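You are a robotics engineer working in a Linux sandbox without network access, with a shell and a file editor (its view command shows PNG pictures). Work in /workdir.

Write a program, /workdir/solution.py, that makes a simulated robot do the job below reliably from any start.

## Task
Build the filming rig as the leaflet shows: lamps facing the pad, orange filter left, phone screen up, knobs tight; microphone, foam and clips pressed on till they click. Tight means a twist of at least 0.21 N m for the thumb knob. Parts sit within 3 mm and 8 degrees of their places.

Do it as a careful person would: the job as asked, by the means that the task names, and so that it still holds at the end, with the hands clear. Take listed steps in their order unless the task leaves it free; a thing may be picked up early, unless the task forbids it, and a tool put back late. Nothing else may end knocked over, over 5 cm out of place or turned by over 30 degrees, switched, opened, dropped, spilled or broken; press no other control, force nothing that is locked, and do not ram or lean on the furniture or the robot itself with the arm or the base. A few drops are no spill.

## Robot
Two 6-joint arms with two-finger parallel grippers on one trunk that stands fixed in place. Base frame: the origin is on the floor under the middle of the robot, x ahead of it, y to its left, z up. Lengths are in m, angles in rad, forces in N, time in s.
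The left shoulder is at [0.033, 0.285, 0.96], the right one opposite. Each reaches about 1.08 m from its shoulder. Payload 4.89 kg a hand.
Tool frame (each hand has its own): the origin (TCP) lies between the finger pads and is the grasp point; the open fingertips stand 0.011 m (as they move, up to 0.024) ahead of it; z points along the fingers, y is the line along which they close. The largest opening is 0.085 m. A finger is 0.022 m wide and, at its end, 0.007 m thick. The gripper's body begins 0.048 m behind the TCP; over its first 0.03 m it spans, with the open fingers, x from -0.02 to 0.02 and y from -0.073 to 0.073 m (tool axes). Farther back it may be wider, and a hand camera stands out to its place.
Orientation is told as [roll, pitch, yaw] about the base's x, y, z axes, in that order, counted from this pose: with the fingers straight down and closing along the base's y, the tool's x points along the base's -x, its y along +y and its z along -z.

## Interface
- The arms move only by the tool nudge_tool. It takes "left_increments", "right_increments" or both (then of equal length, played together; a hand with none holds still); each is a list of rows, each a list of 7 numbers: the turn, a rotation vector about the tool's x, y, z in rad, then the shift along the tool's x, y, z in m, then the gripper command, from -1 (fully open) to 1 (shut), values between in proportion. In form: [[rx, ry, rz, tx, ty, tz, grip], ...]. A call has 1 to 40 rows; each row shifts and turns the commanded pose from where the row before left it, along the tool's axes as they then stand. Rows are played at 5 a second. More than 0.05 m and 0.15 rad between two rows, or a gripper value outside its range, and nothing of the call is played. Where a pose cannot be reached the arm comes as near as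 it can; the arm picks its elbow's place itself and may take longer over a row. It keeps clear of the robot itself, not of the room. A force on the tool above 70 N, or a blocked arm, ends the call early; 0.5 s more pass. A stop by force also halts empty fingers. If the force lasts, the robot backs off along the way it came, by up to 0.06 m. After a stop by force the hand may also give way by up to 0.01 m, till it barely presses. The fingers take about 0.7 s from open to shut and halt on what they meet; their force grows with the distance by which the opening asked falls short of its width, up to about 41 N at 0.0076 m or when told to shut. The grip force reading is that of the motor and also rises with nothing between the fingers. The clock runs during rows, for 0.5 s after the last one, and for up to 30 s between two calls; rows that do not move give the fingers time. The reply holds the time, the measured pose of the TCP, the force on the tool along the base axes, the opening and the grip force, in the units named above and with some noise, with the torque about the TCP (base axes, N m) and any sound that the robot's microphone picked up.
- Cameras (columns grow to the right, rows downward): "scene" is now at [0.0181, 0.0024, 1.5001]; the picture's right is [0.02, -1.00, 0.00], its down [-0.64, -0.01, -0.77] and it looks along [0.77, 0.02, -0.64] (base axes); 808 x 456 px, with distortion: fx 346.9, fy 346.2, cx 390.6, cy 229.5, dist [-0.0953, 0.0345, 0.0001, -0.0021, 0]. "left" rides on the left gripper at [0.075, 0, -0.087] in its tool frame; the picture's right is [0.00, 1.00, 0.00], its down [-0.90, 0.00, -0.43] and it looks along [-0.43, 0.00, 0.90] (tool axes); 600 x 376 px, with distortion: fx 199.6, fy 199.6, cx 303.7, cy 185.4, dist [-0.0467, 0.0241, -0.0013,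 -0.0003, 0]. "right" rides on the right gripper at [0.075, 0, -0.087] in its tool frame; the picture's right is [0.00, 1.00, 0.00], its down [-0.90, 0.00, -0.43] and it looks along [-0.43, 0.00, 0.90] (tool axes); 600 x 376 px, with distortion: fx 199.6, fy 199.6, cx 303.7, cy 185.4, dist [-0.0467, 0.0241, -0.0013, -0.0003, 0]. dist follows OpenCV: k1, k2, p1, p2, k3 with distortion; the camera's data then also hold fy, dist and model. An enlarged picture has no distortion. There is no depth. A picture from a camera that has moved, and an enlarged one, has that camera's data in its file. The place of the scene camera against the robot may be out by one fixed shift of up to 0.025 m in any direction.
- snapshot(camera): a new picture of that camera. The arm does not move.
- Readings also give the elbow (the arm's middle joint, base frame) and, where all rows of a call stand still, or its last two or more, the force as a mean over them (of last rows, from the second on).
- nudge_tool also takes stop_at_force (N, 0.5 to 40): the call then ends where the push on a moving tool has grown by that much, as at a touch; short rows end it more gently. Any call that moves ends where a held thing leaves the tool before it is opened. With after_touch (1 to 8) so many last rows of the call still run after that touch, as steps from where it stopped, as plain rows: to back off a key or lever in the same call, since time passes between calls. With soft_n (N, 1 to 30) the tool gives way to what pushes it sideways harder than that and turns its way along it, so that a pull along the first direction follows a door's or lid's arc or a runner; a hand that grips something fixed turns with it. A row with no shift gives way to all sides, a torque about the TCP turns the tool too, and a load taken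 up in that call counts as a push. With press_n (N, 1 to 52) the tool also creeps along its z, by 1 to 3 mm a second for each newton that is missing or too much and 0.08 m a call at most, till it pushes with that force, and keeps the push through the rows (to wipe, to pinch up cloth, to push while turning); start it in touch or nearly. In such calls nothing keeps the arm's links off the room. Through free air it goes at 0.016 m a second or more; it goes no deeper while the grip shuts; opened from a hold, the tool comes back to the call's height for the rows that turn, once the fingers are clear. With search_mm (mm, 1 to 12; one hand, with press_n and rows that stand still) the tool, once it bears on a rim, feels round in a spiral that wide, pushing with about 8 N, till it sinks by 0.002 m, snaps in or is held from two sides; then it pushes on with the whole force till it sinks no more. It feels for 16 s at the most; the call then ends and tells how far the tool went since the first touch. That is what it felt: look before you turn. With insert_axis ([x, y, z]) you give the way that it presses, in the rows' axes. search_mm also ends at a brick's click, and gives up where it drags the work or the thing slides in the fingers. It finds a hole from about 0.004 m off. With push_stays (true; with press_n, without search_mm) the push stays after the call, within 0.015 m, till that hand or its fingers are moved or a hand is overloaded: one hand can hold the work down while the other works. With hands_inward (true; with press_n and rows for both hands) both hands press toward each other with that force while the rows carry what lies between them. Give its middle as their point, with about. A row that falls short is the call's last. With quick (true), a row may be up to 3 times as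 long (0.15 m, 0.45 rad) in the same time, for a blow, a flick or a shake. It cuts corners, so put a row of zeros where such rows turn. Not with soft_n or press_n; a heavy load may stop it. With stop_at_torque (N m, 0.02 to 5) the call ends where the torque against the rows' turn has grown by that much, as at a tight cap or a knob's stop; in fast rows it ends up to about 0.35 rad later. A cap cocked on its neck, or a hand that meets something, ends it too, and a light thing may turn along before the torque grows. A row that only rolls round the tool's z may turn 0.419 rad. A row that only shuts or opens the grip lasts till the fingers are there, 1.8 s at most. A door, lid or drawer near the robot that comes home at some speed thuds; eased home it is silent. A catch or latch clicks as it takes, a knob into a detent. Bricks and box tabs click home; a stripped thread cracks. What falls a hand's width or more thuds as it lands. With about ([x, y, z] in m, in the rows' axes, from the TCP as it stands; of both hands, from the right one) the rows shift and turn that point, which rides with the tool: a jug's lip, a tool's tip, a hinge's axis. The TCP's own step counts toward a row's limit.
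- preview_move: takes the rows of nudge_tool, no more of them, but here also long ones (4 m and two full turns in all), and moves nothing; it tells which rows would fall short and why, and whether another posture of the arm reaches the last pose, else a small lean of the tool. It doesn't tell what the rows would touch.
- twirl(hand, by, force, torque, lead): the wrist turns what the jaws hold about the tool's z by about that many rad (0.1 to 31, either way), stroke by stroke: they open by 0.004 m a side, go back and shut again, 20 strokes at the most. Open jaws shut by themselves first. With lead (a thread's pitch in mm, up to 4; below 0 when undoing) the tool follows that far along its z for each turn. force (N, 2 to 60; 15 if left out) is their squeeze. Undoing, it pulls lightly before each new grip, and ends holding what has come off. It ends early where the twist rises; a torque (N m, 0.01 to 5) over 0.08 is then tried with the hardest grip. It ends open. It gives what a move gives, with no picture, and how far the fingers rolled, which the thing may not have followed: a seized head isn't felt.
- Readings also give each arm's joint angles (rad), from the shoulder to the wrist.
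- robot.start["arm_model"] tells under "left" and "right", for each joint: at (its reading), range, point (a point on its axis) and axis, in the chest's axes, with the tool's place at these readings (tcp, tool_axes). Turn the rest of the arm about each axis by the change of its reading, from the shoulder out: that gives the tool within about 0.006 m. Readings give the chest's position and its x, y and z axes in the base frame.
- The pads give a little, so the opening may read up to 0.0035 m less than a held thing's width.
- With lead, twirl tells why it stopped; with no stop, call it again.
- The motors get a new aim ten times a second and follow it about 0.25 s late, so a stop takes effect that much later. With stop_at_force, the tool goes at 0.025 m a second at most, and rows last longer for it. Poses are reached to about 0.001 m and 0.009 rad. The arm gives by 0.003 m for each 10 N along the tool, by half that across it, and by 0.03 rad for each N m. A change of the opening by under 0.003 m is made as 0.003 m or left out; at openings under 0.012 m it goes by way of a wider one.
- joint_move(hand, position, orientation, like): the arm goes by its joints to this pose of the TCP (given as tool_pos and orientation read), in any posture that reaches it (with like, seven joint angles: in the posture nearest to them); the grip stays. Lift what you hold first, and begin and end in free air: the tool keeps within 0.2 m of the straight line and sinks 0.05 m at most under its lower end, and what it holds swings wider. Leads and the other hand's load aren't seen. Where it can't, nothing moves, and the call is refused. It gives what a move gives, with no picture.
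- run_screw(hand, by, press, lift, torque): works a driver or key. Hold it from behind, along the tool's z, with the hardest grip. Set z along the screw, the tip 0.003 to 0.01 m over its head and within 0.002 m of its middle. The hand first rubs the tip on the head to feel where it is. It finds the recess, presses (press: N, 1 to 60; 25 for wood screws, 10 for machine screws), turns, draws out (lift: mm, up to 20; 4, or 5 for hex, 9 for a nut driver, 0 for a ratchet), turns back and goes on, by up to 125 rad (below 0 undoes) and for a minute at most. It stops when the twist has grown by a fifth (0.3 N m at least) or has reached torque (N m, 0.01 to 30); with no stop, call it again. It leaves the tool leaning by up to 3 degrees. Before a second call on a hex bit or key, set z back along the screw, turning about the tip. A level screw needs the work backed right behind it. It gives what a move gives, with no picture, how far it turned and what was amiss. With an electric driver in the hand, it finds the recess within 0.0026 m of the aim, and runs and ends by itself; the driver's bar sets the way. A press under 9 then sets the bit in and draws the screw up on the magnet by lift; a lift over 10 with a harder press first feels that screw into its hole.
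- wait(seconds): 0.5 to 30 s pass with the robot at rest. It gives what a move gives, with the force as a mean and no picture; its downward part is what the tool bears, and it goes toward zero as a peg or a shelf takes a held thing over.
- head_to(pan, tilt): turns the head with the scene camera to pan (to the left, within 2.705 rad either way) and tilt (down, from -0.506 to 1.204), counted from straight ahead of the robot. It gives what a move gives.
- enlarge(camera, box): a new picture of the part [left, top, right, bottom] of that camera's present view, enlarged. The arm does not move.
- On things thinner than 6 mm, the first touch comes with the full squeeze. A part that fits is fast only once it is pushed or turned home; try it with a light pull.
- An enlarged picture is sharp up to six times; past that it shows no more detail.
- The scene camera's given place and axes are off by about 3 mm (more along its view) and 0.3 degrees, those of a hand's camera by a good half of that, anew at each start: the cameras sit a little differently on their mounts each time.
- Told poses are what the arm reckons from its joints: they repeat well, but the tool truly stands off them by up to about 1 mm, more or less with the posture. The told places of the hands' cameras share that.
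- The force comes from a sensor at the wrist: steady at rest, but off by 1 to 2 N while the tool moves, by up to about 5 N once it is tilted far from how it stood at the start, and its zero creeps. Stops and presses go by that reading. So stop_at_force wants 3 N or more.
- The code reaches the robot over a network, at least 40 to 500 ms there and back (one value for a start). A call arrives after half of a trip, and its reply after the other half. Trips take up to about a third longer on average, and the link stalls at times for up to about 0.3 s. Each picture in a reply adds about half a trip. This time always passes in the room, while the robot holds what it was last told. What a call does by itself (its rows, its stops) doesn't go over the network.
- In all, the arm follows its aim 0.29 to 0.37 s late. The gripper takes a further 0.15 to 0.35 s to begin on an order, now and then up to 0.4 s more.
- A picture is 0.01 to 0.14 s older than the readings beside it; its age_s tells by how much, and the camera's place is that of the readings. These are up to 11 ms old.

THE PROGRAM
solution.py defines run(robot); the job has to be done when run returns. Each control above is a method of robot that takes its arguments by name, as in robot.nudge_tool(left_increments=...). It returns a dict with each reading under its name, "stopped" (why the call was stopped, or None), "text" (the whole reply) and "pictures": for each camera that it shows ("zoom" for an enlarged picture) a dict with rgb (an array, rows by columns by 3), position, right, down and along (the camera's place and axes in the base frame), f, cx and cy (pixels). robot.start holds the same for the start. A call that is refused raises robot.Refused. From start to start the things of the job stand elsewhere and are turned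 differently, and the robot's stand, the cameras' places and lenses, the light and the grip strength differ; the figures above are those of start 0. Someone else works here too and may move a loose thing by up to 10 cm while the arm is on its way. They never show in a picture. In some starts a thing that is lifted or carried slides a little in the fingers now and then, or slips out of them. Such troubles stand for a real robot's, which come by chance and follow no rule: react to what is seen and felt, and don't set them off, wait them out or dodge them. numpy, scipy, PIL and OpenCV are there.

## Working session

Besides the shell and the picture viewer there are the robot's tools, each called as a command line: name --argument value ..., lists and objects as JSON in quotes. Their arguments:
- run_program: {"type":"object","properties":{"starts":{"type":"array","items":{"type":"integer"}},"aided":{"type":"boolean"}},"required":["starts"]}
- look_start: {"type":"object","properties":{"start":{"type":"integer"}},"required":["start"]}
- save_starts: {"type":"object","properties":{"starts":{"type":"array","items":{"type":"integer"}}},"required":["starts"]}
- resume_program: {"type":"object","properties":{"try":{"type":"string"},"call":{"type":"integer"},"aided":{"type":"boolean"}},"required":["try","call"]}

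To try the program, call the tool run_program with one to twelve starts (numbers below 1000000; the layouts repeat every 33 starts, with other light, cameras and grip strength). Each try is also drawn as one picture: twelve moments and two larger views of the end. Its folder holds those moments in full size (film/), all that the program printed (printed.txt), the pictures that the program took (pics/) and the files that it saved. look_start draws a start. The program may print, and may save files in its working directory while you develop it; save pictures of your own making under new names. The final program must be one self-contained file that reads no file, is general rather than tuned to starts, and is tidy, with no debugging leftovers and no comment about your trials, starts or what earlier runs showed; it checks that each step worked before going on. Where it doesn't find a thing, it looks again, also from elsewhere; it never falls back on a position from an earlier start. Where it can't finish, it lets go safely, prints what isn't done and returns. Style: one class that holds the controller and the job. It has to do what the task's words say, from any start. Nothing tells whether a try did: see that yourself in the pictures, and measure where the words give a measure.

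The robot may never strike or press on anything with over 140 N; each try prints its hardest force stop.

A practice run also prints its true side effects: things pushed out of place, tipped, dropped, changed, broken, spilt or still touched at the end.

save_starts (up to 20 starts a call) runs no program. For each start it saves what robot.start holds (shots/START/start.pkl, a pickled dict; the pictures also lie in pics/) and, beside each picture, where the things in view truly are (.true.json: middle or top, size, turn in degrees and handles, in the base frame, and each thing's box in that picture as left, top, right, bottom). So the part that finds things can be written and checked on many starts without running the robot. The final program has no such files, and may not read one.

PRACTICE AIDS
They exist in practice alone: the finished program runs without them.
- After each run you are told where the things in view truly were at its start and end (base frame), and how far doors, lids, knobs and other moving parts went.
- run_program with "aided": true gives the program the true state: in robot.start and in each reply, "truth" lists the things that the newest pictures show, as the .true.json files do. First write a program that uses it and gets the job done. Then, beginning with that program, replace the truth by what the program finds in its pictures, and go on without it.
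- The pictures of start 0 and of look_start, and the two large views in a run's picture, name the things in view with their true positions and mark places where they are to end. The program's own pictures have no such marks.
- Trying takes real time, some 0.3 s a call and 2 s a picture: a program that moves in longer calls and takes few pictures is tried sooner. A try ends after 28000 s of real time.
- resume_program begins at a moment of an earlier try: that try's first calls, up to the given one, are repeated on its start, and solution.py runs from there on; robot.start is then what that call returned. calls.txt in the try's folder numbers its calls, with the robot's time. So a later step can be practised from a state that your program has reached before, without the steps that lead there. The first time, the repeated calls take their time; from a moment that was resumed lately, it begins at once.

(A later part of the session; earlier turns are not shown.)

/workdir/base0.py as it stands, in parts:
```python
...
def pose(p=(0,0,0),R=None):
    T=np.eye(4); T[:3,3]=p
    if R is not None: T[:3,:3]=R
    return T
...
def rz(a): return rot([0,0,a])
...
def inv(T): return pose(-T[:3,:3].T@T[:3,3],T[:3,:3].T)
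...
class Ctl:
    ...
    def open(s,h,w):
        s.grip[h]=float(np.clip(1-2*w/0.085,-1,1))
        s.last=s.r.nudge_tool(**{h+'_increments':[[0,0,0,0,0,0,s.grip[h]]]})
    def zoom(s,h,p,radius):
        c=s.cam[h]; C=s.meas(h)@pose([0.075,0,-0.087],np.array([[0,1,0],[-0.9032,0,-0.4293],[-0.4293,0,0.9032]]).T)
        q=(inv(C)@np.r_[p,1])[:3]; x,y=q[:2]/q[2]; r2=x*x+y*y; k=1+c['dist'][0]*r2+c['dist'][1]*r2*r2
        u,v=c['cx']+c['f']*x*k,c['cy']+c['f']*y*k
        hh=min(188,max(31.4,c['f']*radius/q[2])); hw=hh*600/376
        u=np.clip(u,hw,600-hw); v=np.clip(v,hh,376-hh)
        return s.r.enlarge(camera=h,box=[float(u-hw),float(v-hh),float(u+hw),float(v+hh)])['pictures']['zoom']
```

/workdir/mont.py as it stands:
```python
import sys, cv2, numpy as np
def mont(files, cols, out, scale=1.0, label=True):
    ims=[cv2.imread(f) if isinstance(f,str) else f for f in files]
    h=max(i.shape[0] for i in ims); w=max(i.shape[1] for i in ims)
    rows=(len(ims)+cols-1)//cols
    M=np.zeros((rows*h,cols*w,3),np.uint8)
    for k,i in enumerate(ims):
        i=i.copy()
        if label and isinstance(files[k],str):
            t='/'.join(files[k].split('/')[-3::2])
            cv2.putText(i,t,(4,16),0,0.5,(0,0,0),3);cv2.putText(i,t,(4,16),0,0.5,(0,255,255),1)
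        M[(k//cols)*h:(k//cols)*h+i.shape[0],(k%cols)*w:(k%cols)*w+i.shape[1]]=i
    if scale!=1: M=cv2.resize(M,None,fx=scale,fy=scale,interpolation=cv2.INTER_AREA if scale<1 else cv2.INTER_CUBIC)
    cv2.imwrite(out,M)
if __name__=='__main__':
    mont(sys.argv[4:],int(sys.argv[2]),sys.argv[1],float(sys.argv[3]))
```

```bash
cd /workdir; cut -c1-170 runs/009*/log.txt; python3 - <<'EOF'
import glob
from mont import mont
mont(sorted(glob.glob('runs/009*/pics/*zoom.png')),3,'tmp/b.png',0.7)
EOF
```

```text
 5.5 [0.6002, 0.13, 1.0898] [0.002, -1.119, -1.571] F [-1.8, 4.3, 0.1] M [-0.25, -0.13, 0.24] w 0.0853 0.0 None []
down 46.7 [0.8104, -0.0423, 0.7763] [-0.004, 0.004, 0.018] F [-0.5, 0.2, -0.2] M [-0.04, -0.07, 0.0] w 0.06 0.1 None []
grip 50.0 [0.8101, -0.0399, 0.7767] [0.002, 0.0, 0.018] F [1.4, 5.0, 0.1] M [0.03, -0.13, -0.01] w 0.032 30.5 None []
lift 52.0 [0.8101, -0.04, 0.7767] [0.004, 0.0, 0.018] F [2.0, 5.5, -2.3] M [-0.27, -0.04, -0.12] w 0.032 31.1 None []
lift 54.1 [0.8101, -0.04, 0.7767] [0.004, 0.0, 0.018] F [4.0, 5.8, -8.9] M [0.14, -0.21, -0.01] w 0.032 30.2 None []
SHORT 55.0 [0.8083, -0.0409, 0.7768] [0.002, 0.005, 0.01] F [-0.2, 4.0, -14.6] M [-0.01, -0.07, -0.32] w 0.032 31.0 None []
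lift 56.1 [0.8083, -0.0409, 0.7768] [0.002, 0.005, 0.012] F [0.4, 4.2, -15.3] M [-0.02, -0.05, -0.25] w 0.032 31.4 None []
lift 58.2 [0.8078, -0.0423, 0.7925] [-0.025, 0.005, 0.016] F [-1.8, 5.5, -21.0] M [-0.76, -0.12, -0.29] w 0.0325 30.5 None []
down 59.2 [0.8104, -0.0437, 0.7782] [0.002, 0.0, 0.021] F [-0.4, 1.8, -16.5] M [0.02, 0.0, -0.18] w 0.032 30.9 None []
SHORT 60.2 [0.8042, -0.046, 0.7806] [-0.004, -0.012, 0.009] F [5.5, -3.8, -15.7] M [0.01, -0.18, -0.56] w 0.032 30.5 None []
drag 60.2 [0.8042, -0.046, 0.7806] [-0.004, -0.012, 0.009] F [5.5, -3.8, -15.7] M [0.01, -0.18, -0.56] w 0.032 30.5 None []
drag 61.1 [0.7913, -0.0448, 0.7795] [-0.003, -0.007, 0.017] F [7.8, -9.8, -10.7] M [0.1, -0.14, -0.44] w 0.0328 31.0 None []
drag 62.1 [0.7814, -0.0438, 0.7796] [0.002, -0.007, 0.017] F [8.8, -6.2, -9.0] M [-0.14, -0.26, -0.5] w 0.0328 30.8 None []
drag 63.0 [0.7712, -0.0433, 0.7801] [0.002, -0.007, 0.017] F [7.9, -6.2, -9.6] M [0.23, -0.16, -0.49] w 0.0333 31.3 None []
drag 64.0 [0.7615, -0.0437, 0.7805] [0.002, -0.007, 0.016] F [9.0, -4.7, -9.1] M [-0.15, -0.24, -0.5] w 0.0335 31.1 None []
drag 64.9 [0.7521, -0.0441, 0.7808] [0.002, -0.009, 0.014] F [10.2, -4.0, -7.4] M [0.28, -0.33, -0.34] w 0.034 31.2 None []
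drag 65.8 [0.7422, -0.0444, 0.7809] [0.002, -0.007, 0.009] F [9.2, -3.1, -7.4] M [-0.24, -0.38, -0.59] w 0.0345 30.8 None []
turn 66.8 [0.7297, -0.0463, 0.7815] [0.004, -0.005, -0.075] F [6.9, -0.2, -10.8] M [0.22, 0.0, -0.27] w 0.034 30.5 None []
SHORT 67.7 [0.7188, -0.0485, 0.7818] [0.006, -0.002, -0.176] F [8.9, 4.9, -8.3] M [-0.13, -0.2, -0.27] w 0.0335 30.8 None []
turn 67.7 [0.7188, -0.0485, 0.7818] [0.006, -0.002, -0.176] F [8.9, 4.9, -8.3] M [-0.13, -0.2, -0.27] w 0.0335 30.8 None []
SHORT 68.7 [0.7076, -0.0508, 0.7817] [0.007, -0.012, -0.291] F [15.1, 7.1, 0.8] M [0.17, -0.31, -0.43] w 0.0325 30.5 None []
turn 68.7 [0.7076, -0.0508, 0.7817] [0.007, -0.012, -0.291] F [15.1, 7.1, 0.8] M [0.17, -0.31, -0.43] w 0.0325 30.5 None []
turn 69.6 [0.695, -0.0525, 0.7806] [0.009, -0.003, -0.377] F [18.8, 9.0, 6.6] M [0.23, -0.26, -0.46] w 0.032 30.4 None []
turn 70.5 [0.6819, -0.0527, 0.7793] [0.003, -0.01, -0.452] F [13.2, 5.0, 11.9] M [0.17, -0.57, 0.46] w 0.0325 30.6 None []
turn 71.5 [0.6687, -0.0512, 0.7786] [0.005, -0.005, -0.55] F [13.3, 4.2, 2.6] M [0.2, -0.45, 0.59] w 0.0335 30.7 None []
turn 72.4 [0.6566, -0.0504, 0.7782] [0.0, -0.003, -0.642] F [10.3, 0.5, 5.2] M [-0.01, -0.34, 0.87] w 0.0345 30.6 None []
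SHORT 76.6 [0.6499, -0.0507, 0.9211] [-0.003, -0.003, -0.621] F [-0.1, -0.1, -0.1] M [0.0, -0.01, 0.0] w 0.0605 0.0 None []
```

View /workdir/tmp/a.png

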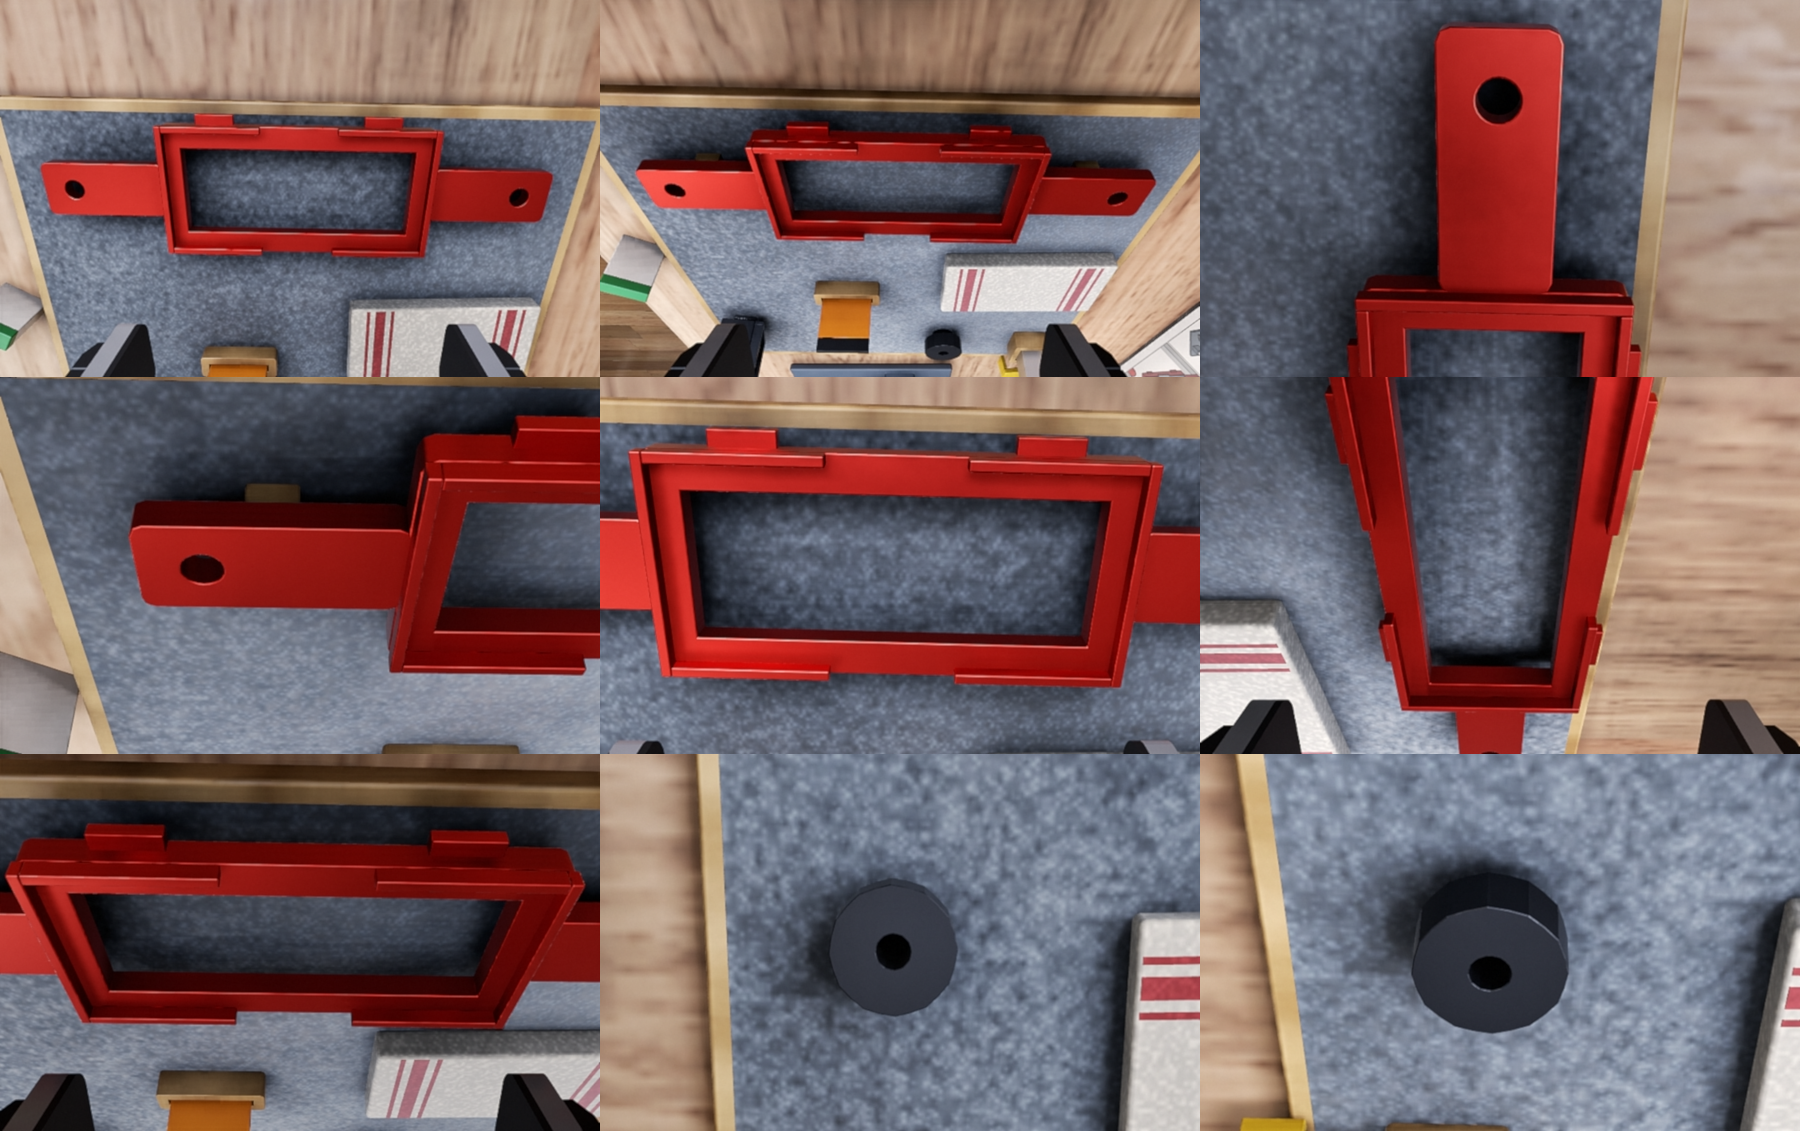

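View /workdir/tmp/b.png

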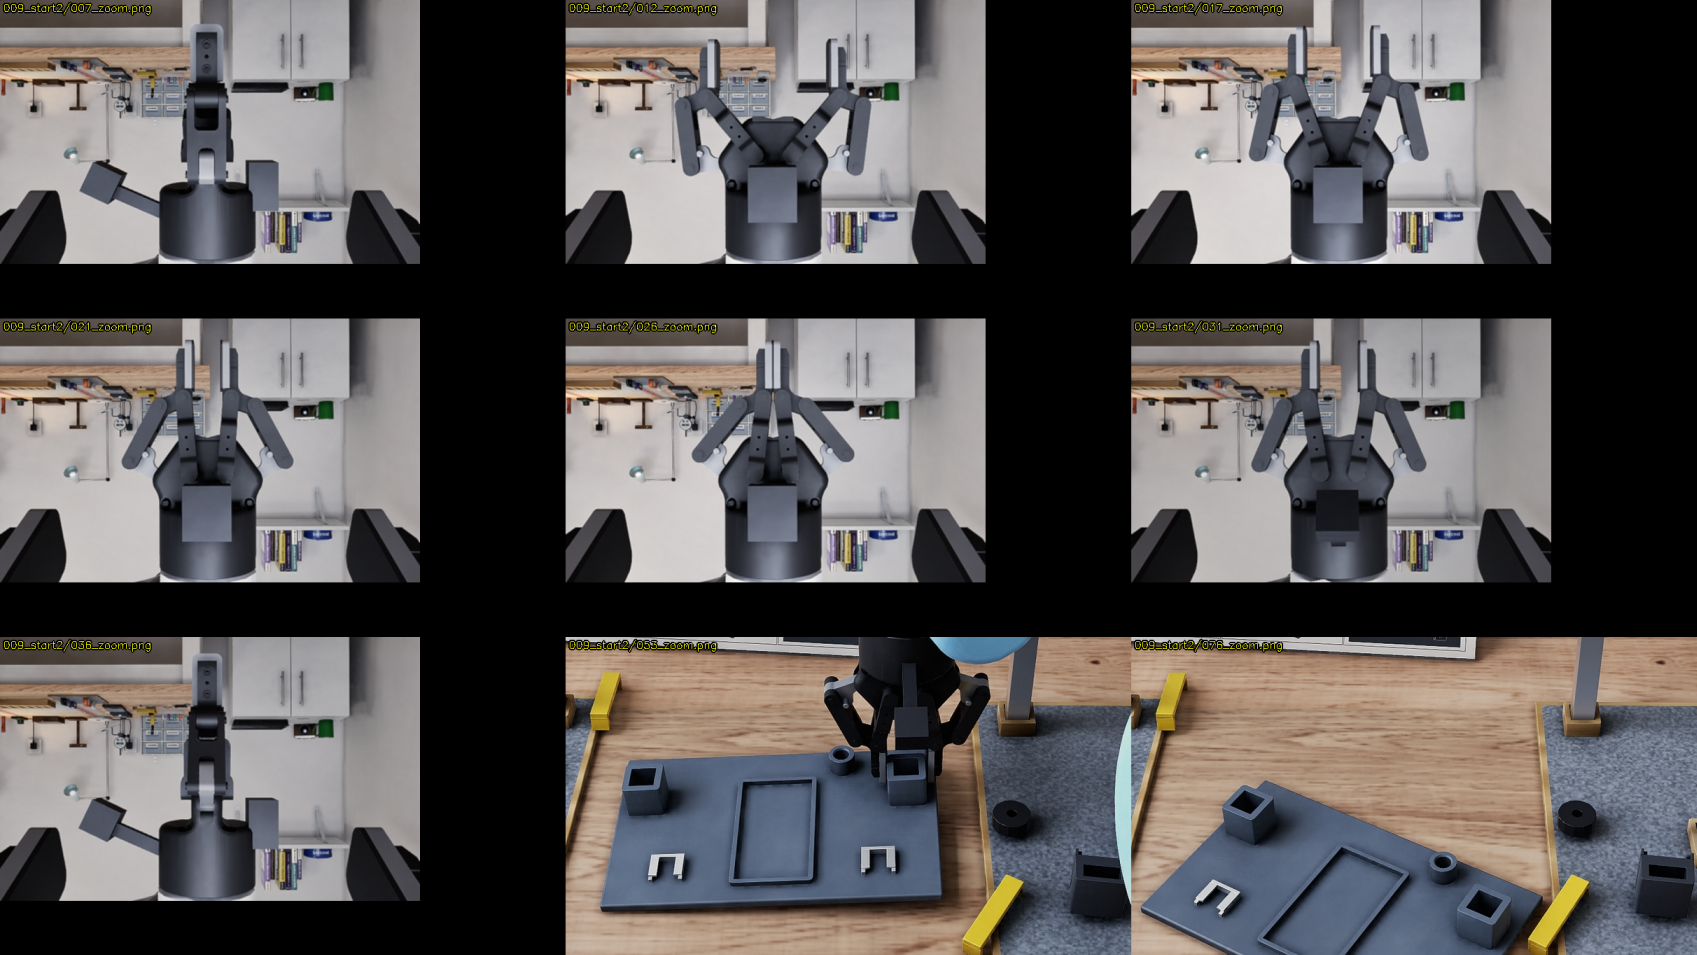

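```bash
cd /workdir
cat > tri.py <<'EOF'
import pickle,numpy as np
from base0 import *
np.set_printoptions(precision=1,suppress=True,linewidth=150)
C=pickle.load(open('tmp/close.pkl','rb'))
def ray(p,u,v):
    d=p['along']+p['right']*(u-p['cx'])/p['f']+p['down']*(v-p['cy'])/p['f']; return p['position'],d/np.linalg.norm(d)
def tri(obs):
    A=0;b=0
    for p,u,v in obs:
        o,d=ray(p,u%600,v%377); M=np.eye(3)-np.outer(d,d);A=A+M;b=b+M@o
    return np.linalg.solve(A,b)
def onz(p,u,v,z):
    o,d=ray(p,u%600,v%377); return o+d*(z-o[2])/d[2]
def loc(T,x): return (inv(T)@np.r_[x,1])[:3]*1000
if __name__=='__main__':
    TB=pose([0.763,0.069,0.74],rz(np.radians(-89)))
    s=C[2]['shoeR']
    for n,a,b in [('backR',(1428,228),(1428,607)),('backL',(1617,226),(1615,605)),('backRin',(1428,208),(1427,591)),('lipR1',(1423,71),(1419,484)),('lipR2',(1472,71),(1470,484)),('lipL',(1571,70),(1574,483)),('tipR',(1421,49),(1418,454)),('tipR2',(1445,49),(1442,454))]:
        print(n,loc(TB,tri([(s[2],*a),(s[5],*b)])))
    r=C[2]['ring']
    for n,a,b in [('ringc',(944,1309),(1543,1347)),('ringl',(862,1309),(1461,1347)),('ringi',(887,1309),(1485,1347))]: print(n,loc(TB,tri([(r[2],a[0],a[1]-1131),(r[5],b[0],b[1]-1131)])))
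    for z in (0.746,0.748): print('edge',loc(TB,onz(r[2],344,1407-1131,z)),loc(TB,onz(r[5],200,1371-1131,z)))
    print('frame',loc(TB,tri([(r[2],530,1160-1131),(r[5],542,1186-1131)])),loc(TB,tri([(r[2],505,1181-1131),(r[5],515,1208-1131)])))
    k=C[2]['sockR'][5]
    for u,v in [(1442,1241),(1602,1241),(1449,1350),(1594,1350),(1402,1215),(1452,1243)]: print('sock',loc(TB,onz(k,u,v-1131,0.78)))
    TL=pose([0.679,-0.188,0.748],rz(np.radians(-7))); l=C[2]['lamp']
    for u,v in [(838,161),(909,170),(826,301),(891,311),(820,127),(968,143),(806,327),(938,340)]: print('lamp',loc(TL,onz(l[1],u,v,0.797)))
    print('rail',[loc(TL,tri([(l[1],*a),(l[8],*b)])) for a,b in [((1007,156),(1608,625)),((971,151),(1568,620))]])
    print('rail',[loc(TL,onz(l[2],u,v,0.795)) for u,v in [(1386,301),(1395,302),(1398,297),(1411,297),(1412,288),(1592,329),(1584,328),(1568,320)]])
    TR=pose([0.79,0.477,0.758],rz(np.radians(-1))); b=C[2]['bridgeB']; 
    for u,v,z in [(629,451,13),(1162,465,13),(661,676,13),(1121,686,13),(823,462,13),(823,467,13),(971,470,13),(680,490,8),(1107,503,8),(698,636,8),(707,436,2),(776,438,2),(1019,444,2),(1087,446,2)]: print('bridge',loc(TR,onz(b[1],u,v,0.758+z/1000)))
    a=C[2]['bridgeA'][2]
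    for u,v in [(1436,40),(1563,40),(1498,100),(1474,100),(1498,29),(1440,290)]: print('arm',loc(TR,onz(a,u,v,0.766)))
    TM=pose([0.89,-0.335,0.748]); m=C[2]['mic']
    print('mic',loc(TM,tri([(m[2],297,992-754),(m[5],898,1052-754)])),[loc(TM,tri([(m[2],*a),(m[5],*b)])) for a,b in [((267,958-754),(869,1000-754)),((271,985-754),(872,1046-754))]])
    TU=pose([0.9,-0.145,0.748]); s=C[2]['stud']
    print('stud',loc(TU,tri([(s[1],313,1378-1131),(s[3],910,1330-1131)])),[loc(TU,onz(s[3],u,v-1131,0.898)) for u,v in [(932,1231),(994,1349),(877,1415)]],[loc(TU,onz(s[3],u,v-1131,0.919)) for u,v in [(877,1330),(886,1330)]])
EOF
python3 tri.py
```

```text
backR [ 97.4 -36.6  16.4]
backL [ 70.  -36.3  16.2]
backRin [ 97.3 -39.5  16.1]
lipR1 [ 97.1 -59.2  16.3]
lipR2 [ 90.4 -59.1  16.3]
lipL [ 76.8 -58.9  16.2]
tipR [ 97.4 -61.5  12.9]
tipR2 [ 94.1 -61.4  12.9]
ringc [54.  64.3 25.7]
ringl [65.1 64.2 25.7]
ringi [61.8 64.2 25.7]
edge [53.3 86.8  6. ] [76.4 88.4  6. ]
edge [53.4 86.   8. ] [76.1 86.4  8. ]
frame [27.8 47.2 13.1] [31.3 49.8 14.4]
sock [119.5  19.7  40. ]
sock [98.  19.9 40. ]
sock [119.6  41.1  40. ]
sock [97.6 41.3 40. ]
sock [124.6  15.3  40. ]
sock [118.2  20.1  40. ]
lamp [-12.8  12.6  49. ]
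lamp [-0.3 12.6 49. ]
lamp [-12.8 -15.8  49. ]
lamp [ -0.2 -16.4  49. ]
lamp [-16.3  18.3  49. ]
lamp [ 9.2 18.9 49. ]
lamp [-16.3 -22.2  49. ]
lamp [  9.8 -21.7  49. ]
rail [array([16.5, 18. , 50.4]), array([ 9.8, 17.8, 49.9])]
rail [array([ 17.4, -20.3,  47. ]), array([ 17.4, -18.6,  47. ]), array([ 16.2, -18.1,  47. ]), array([ 15.9, -15.6,  47. ]), array([ 13.9, -15.5,  47. ]), array([17.9, 20.7, 47. ]), array([17.9, 19.1, 47. ]), array([16.6, 15.6, 47. ])]
bridge [-65.5  29.8  13. ]
bridge [62.3 29.9 13. ]
bridge [-66.  -31.4  13. ]
bridge [ 63. -31.  13.]
bridge [-19.2  28.4  13. ]
bridge [-19.2  27.3  13. ]
bridge [16.5 27.5 13. ]
bridge [-56.1  19.6   8. ]
bridge [52.2 19.3  8. ]
bridge [-56.  -21.1   8. ]
bridge [-49.6  32.1   2. ]
bridge [-32.2  32.1   2. ]
bridge [29.4 32.3  2. ]
bridge [46.7 32.2  2. ]
arm [-121.2  -14.3    8. ]
arm [-121.8   10.5    8. ]
arm [-109.8   -2.     8. ]
arm [-109.7   -6.8    8. ]
arm [-123.6   -2.2    8. ]
arm [-67.  -14.2   8. ]
mic [ 1.5  0.2 86.6] [array([-3.1, -8.6, 71.8]), array([ 0.1, -6.7, 85.8])]
stud [ -2.4  -0.1 172.6] [array([  7.3, -10.2, 150. ]), array([-12.1, -10. , 150. ]), array([-12.2,   9.8, 150. ])] [array([ -0.3,   3.8, 171. ]), array([ -0.9,   2.8, 171. ])]
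```

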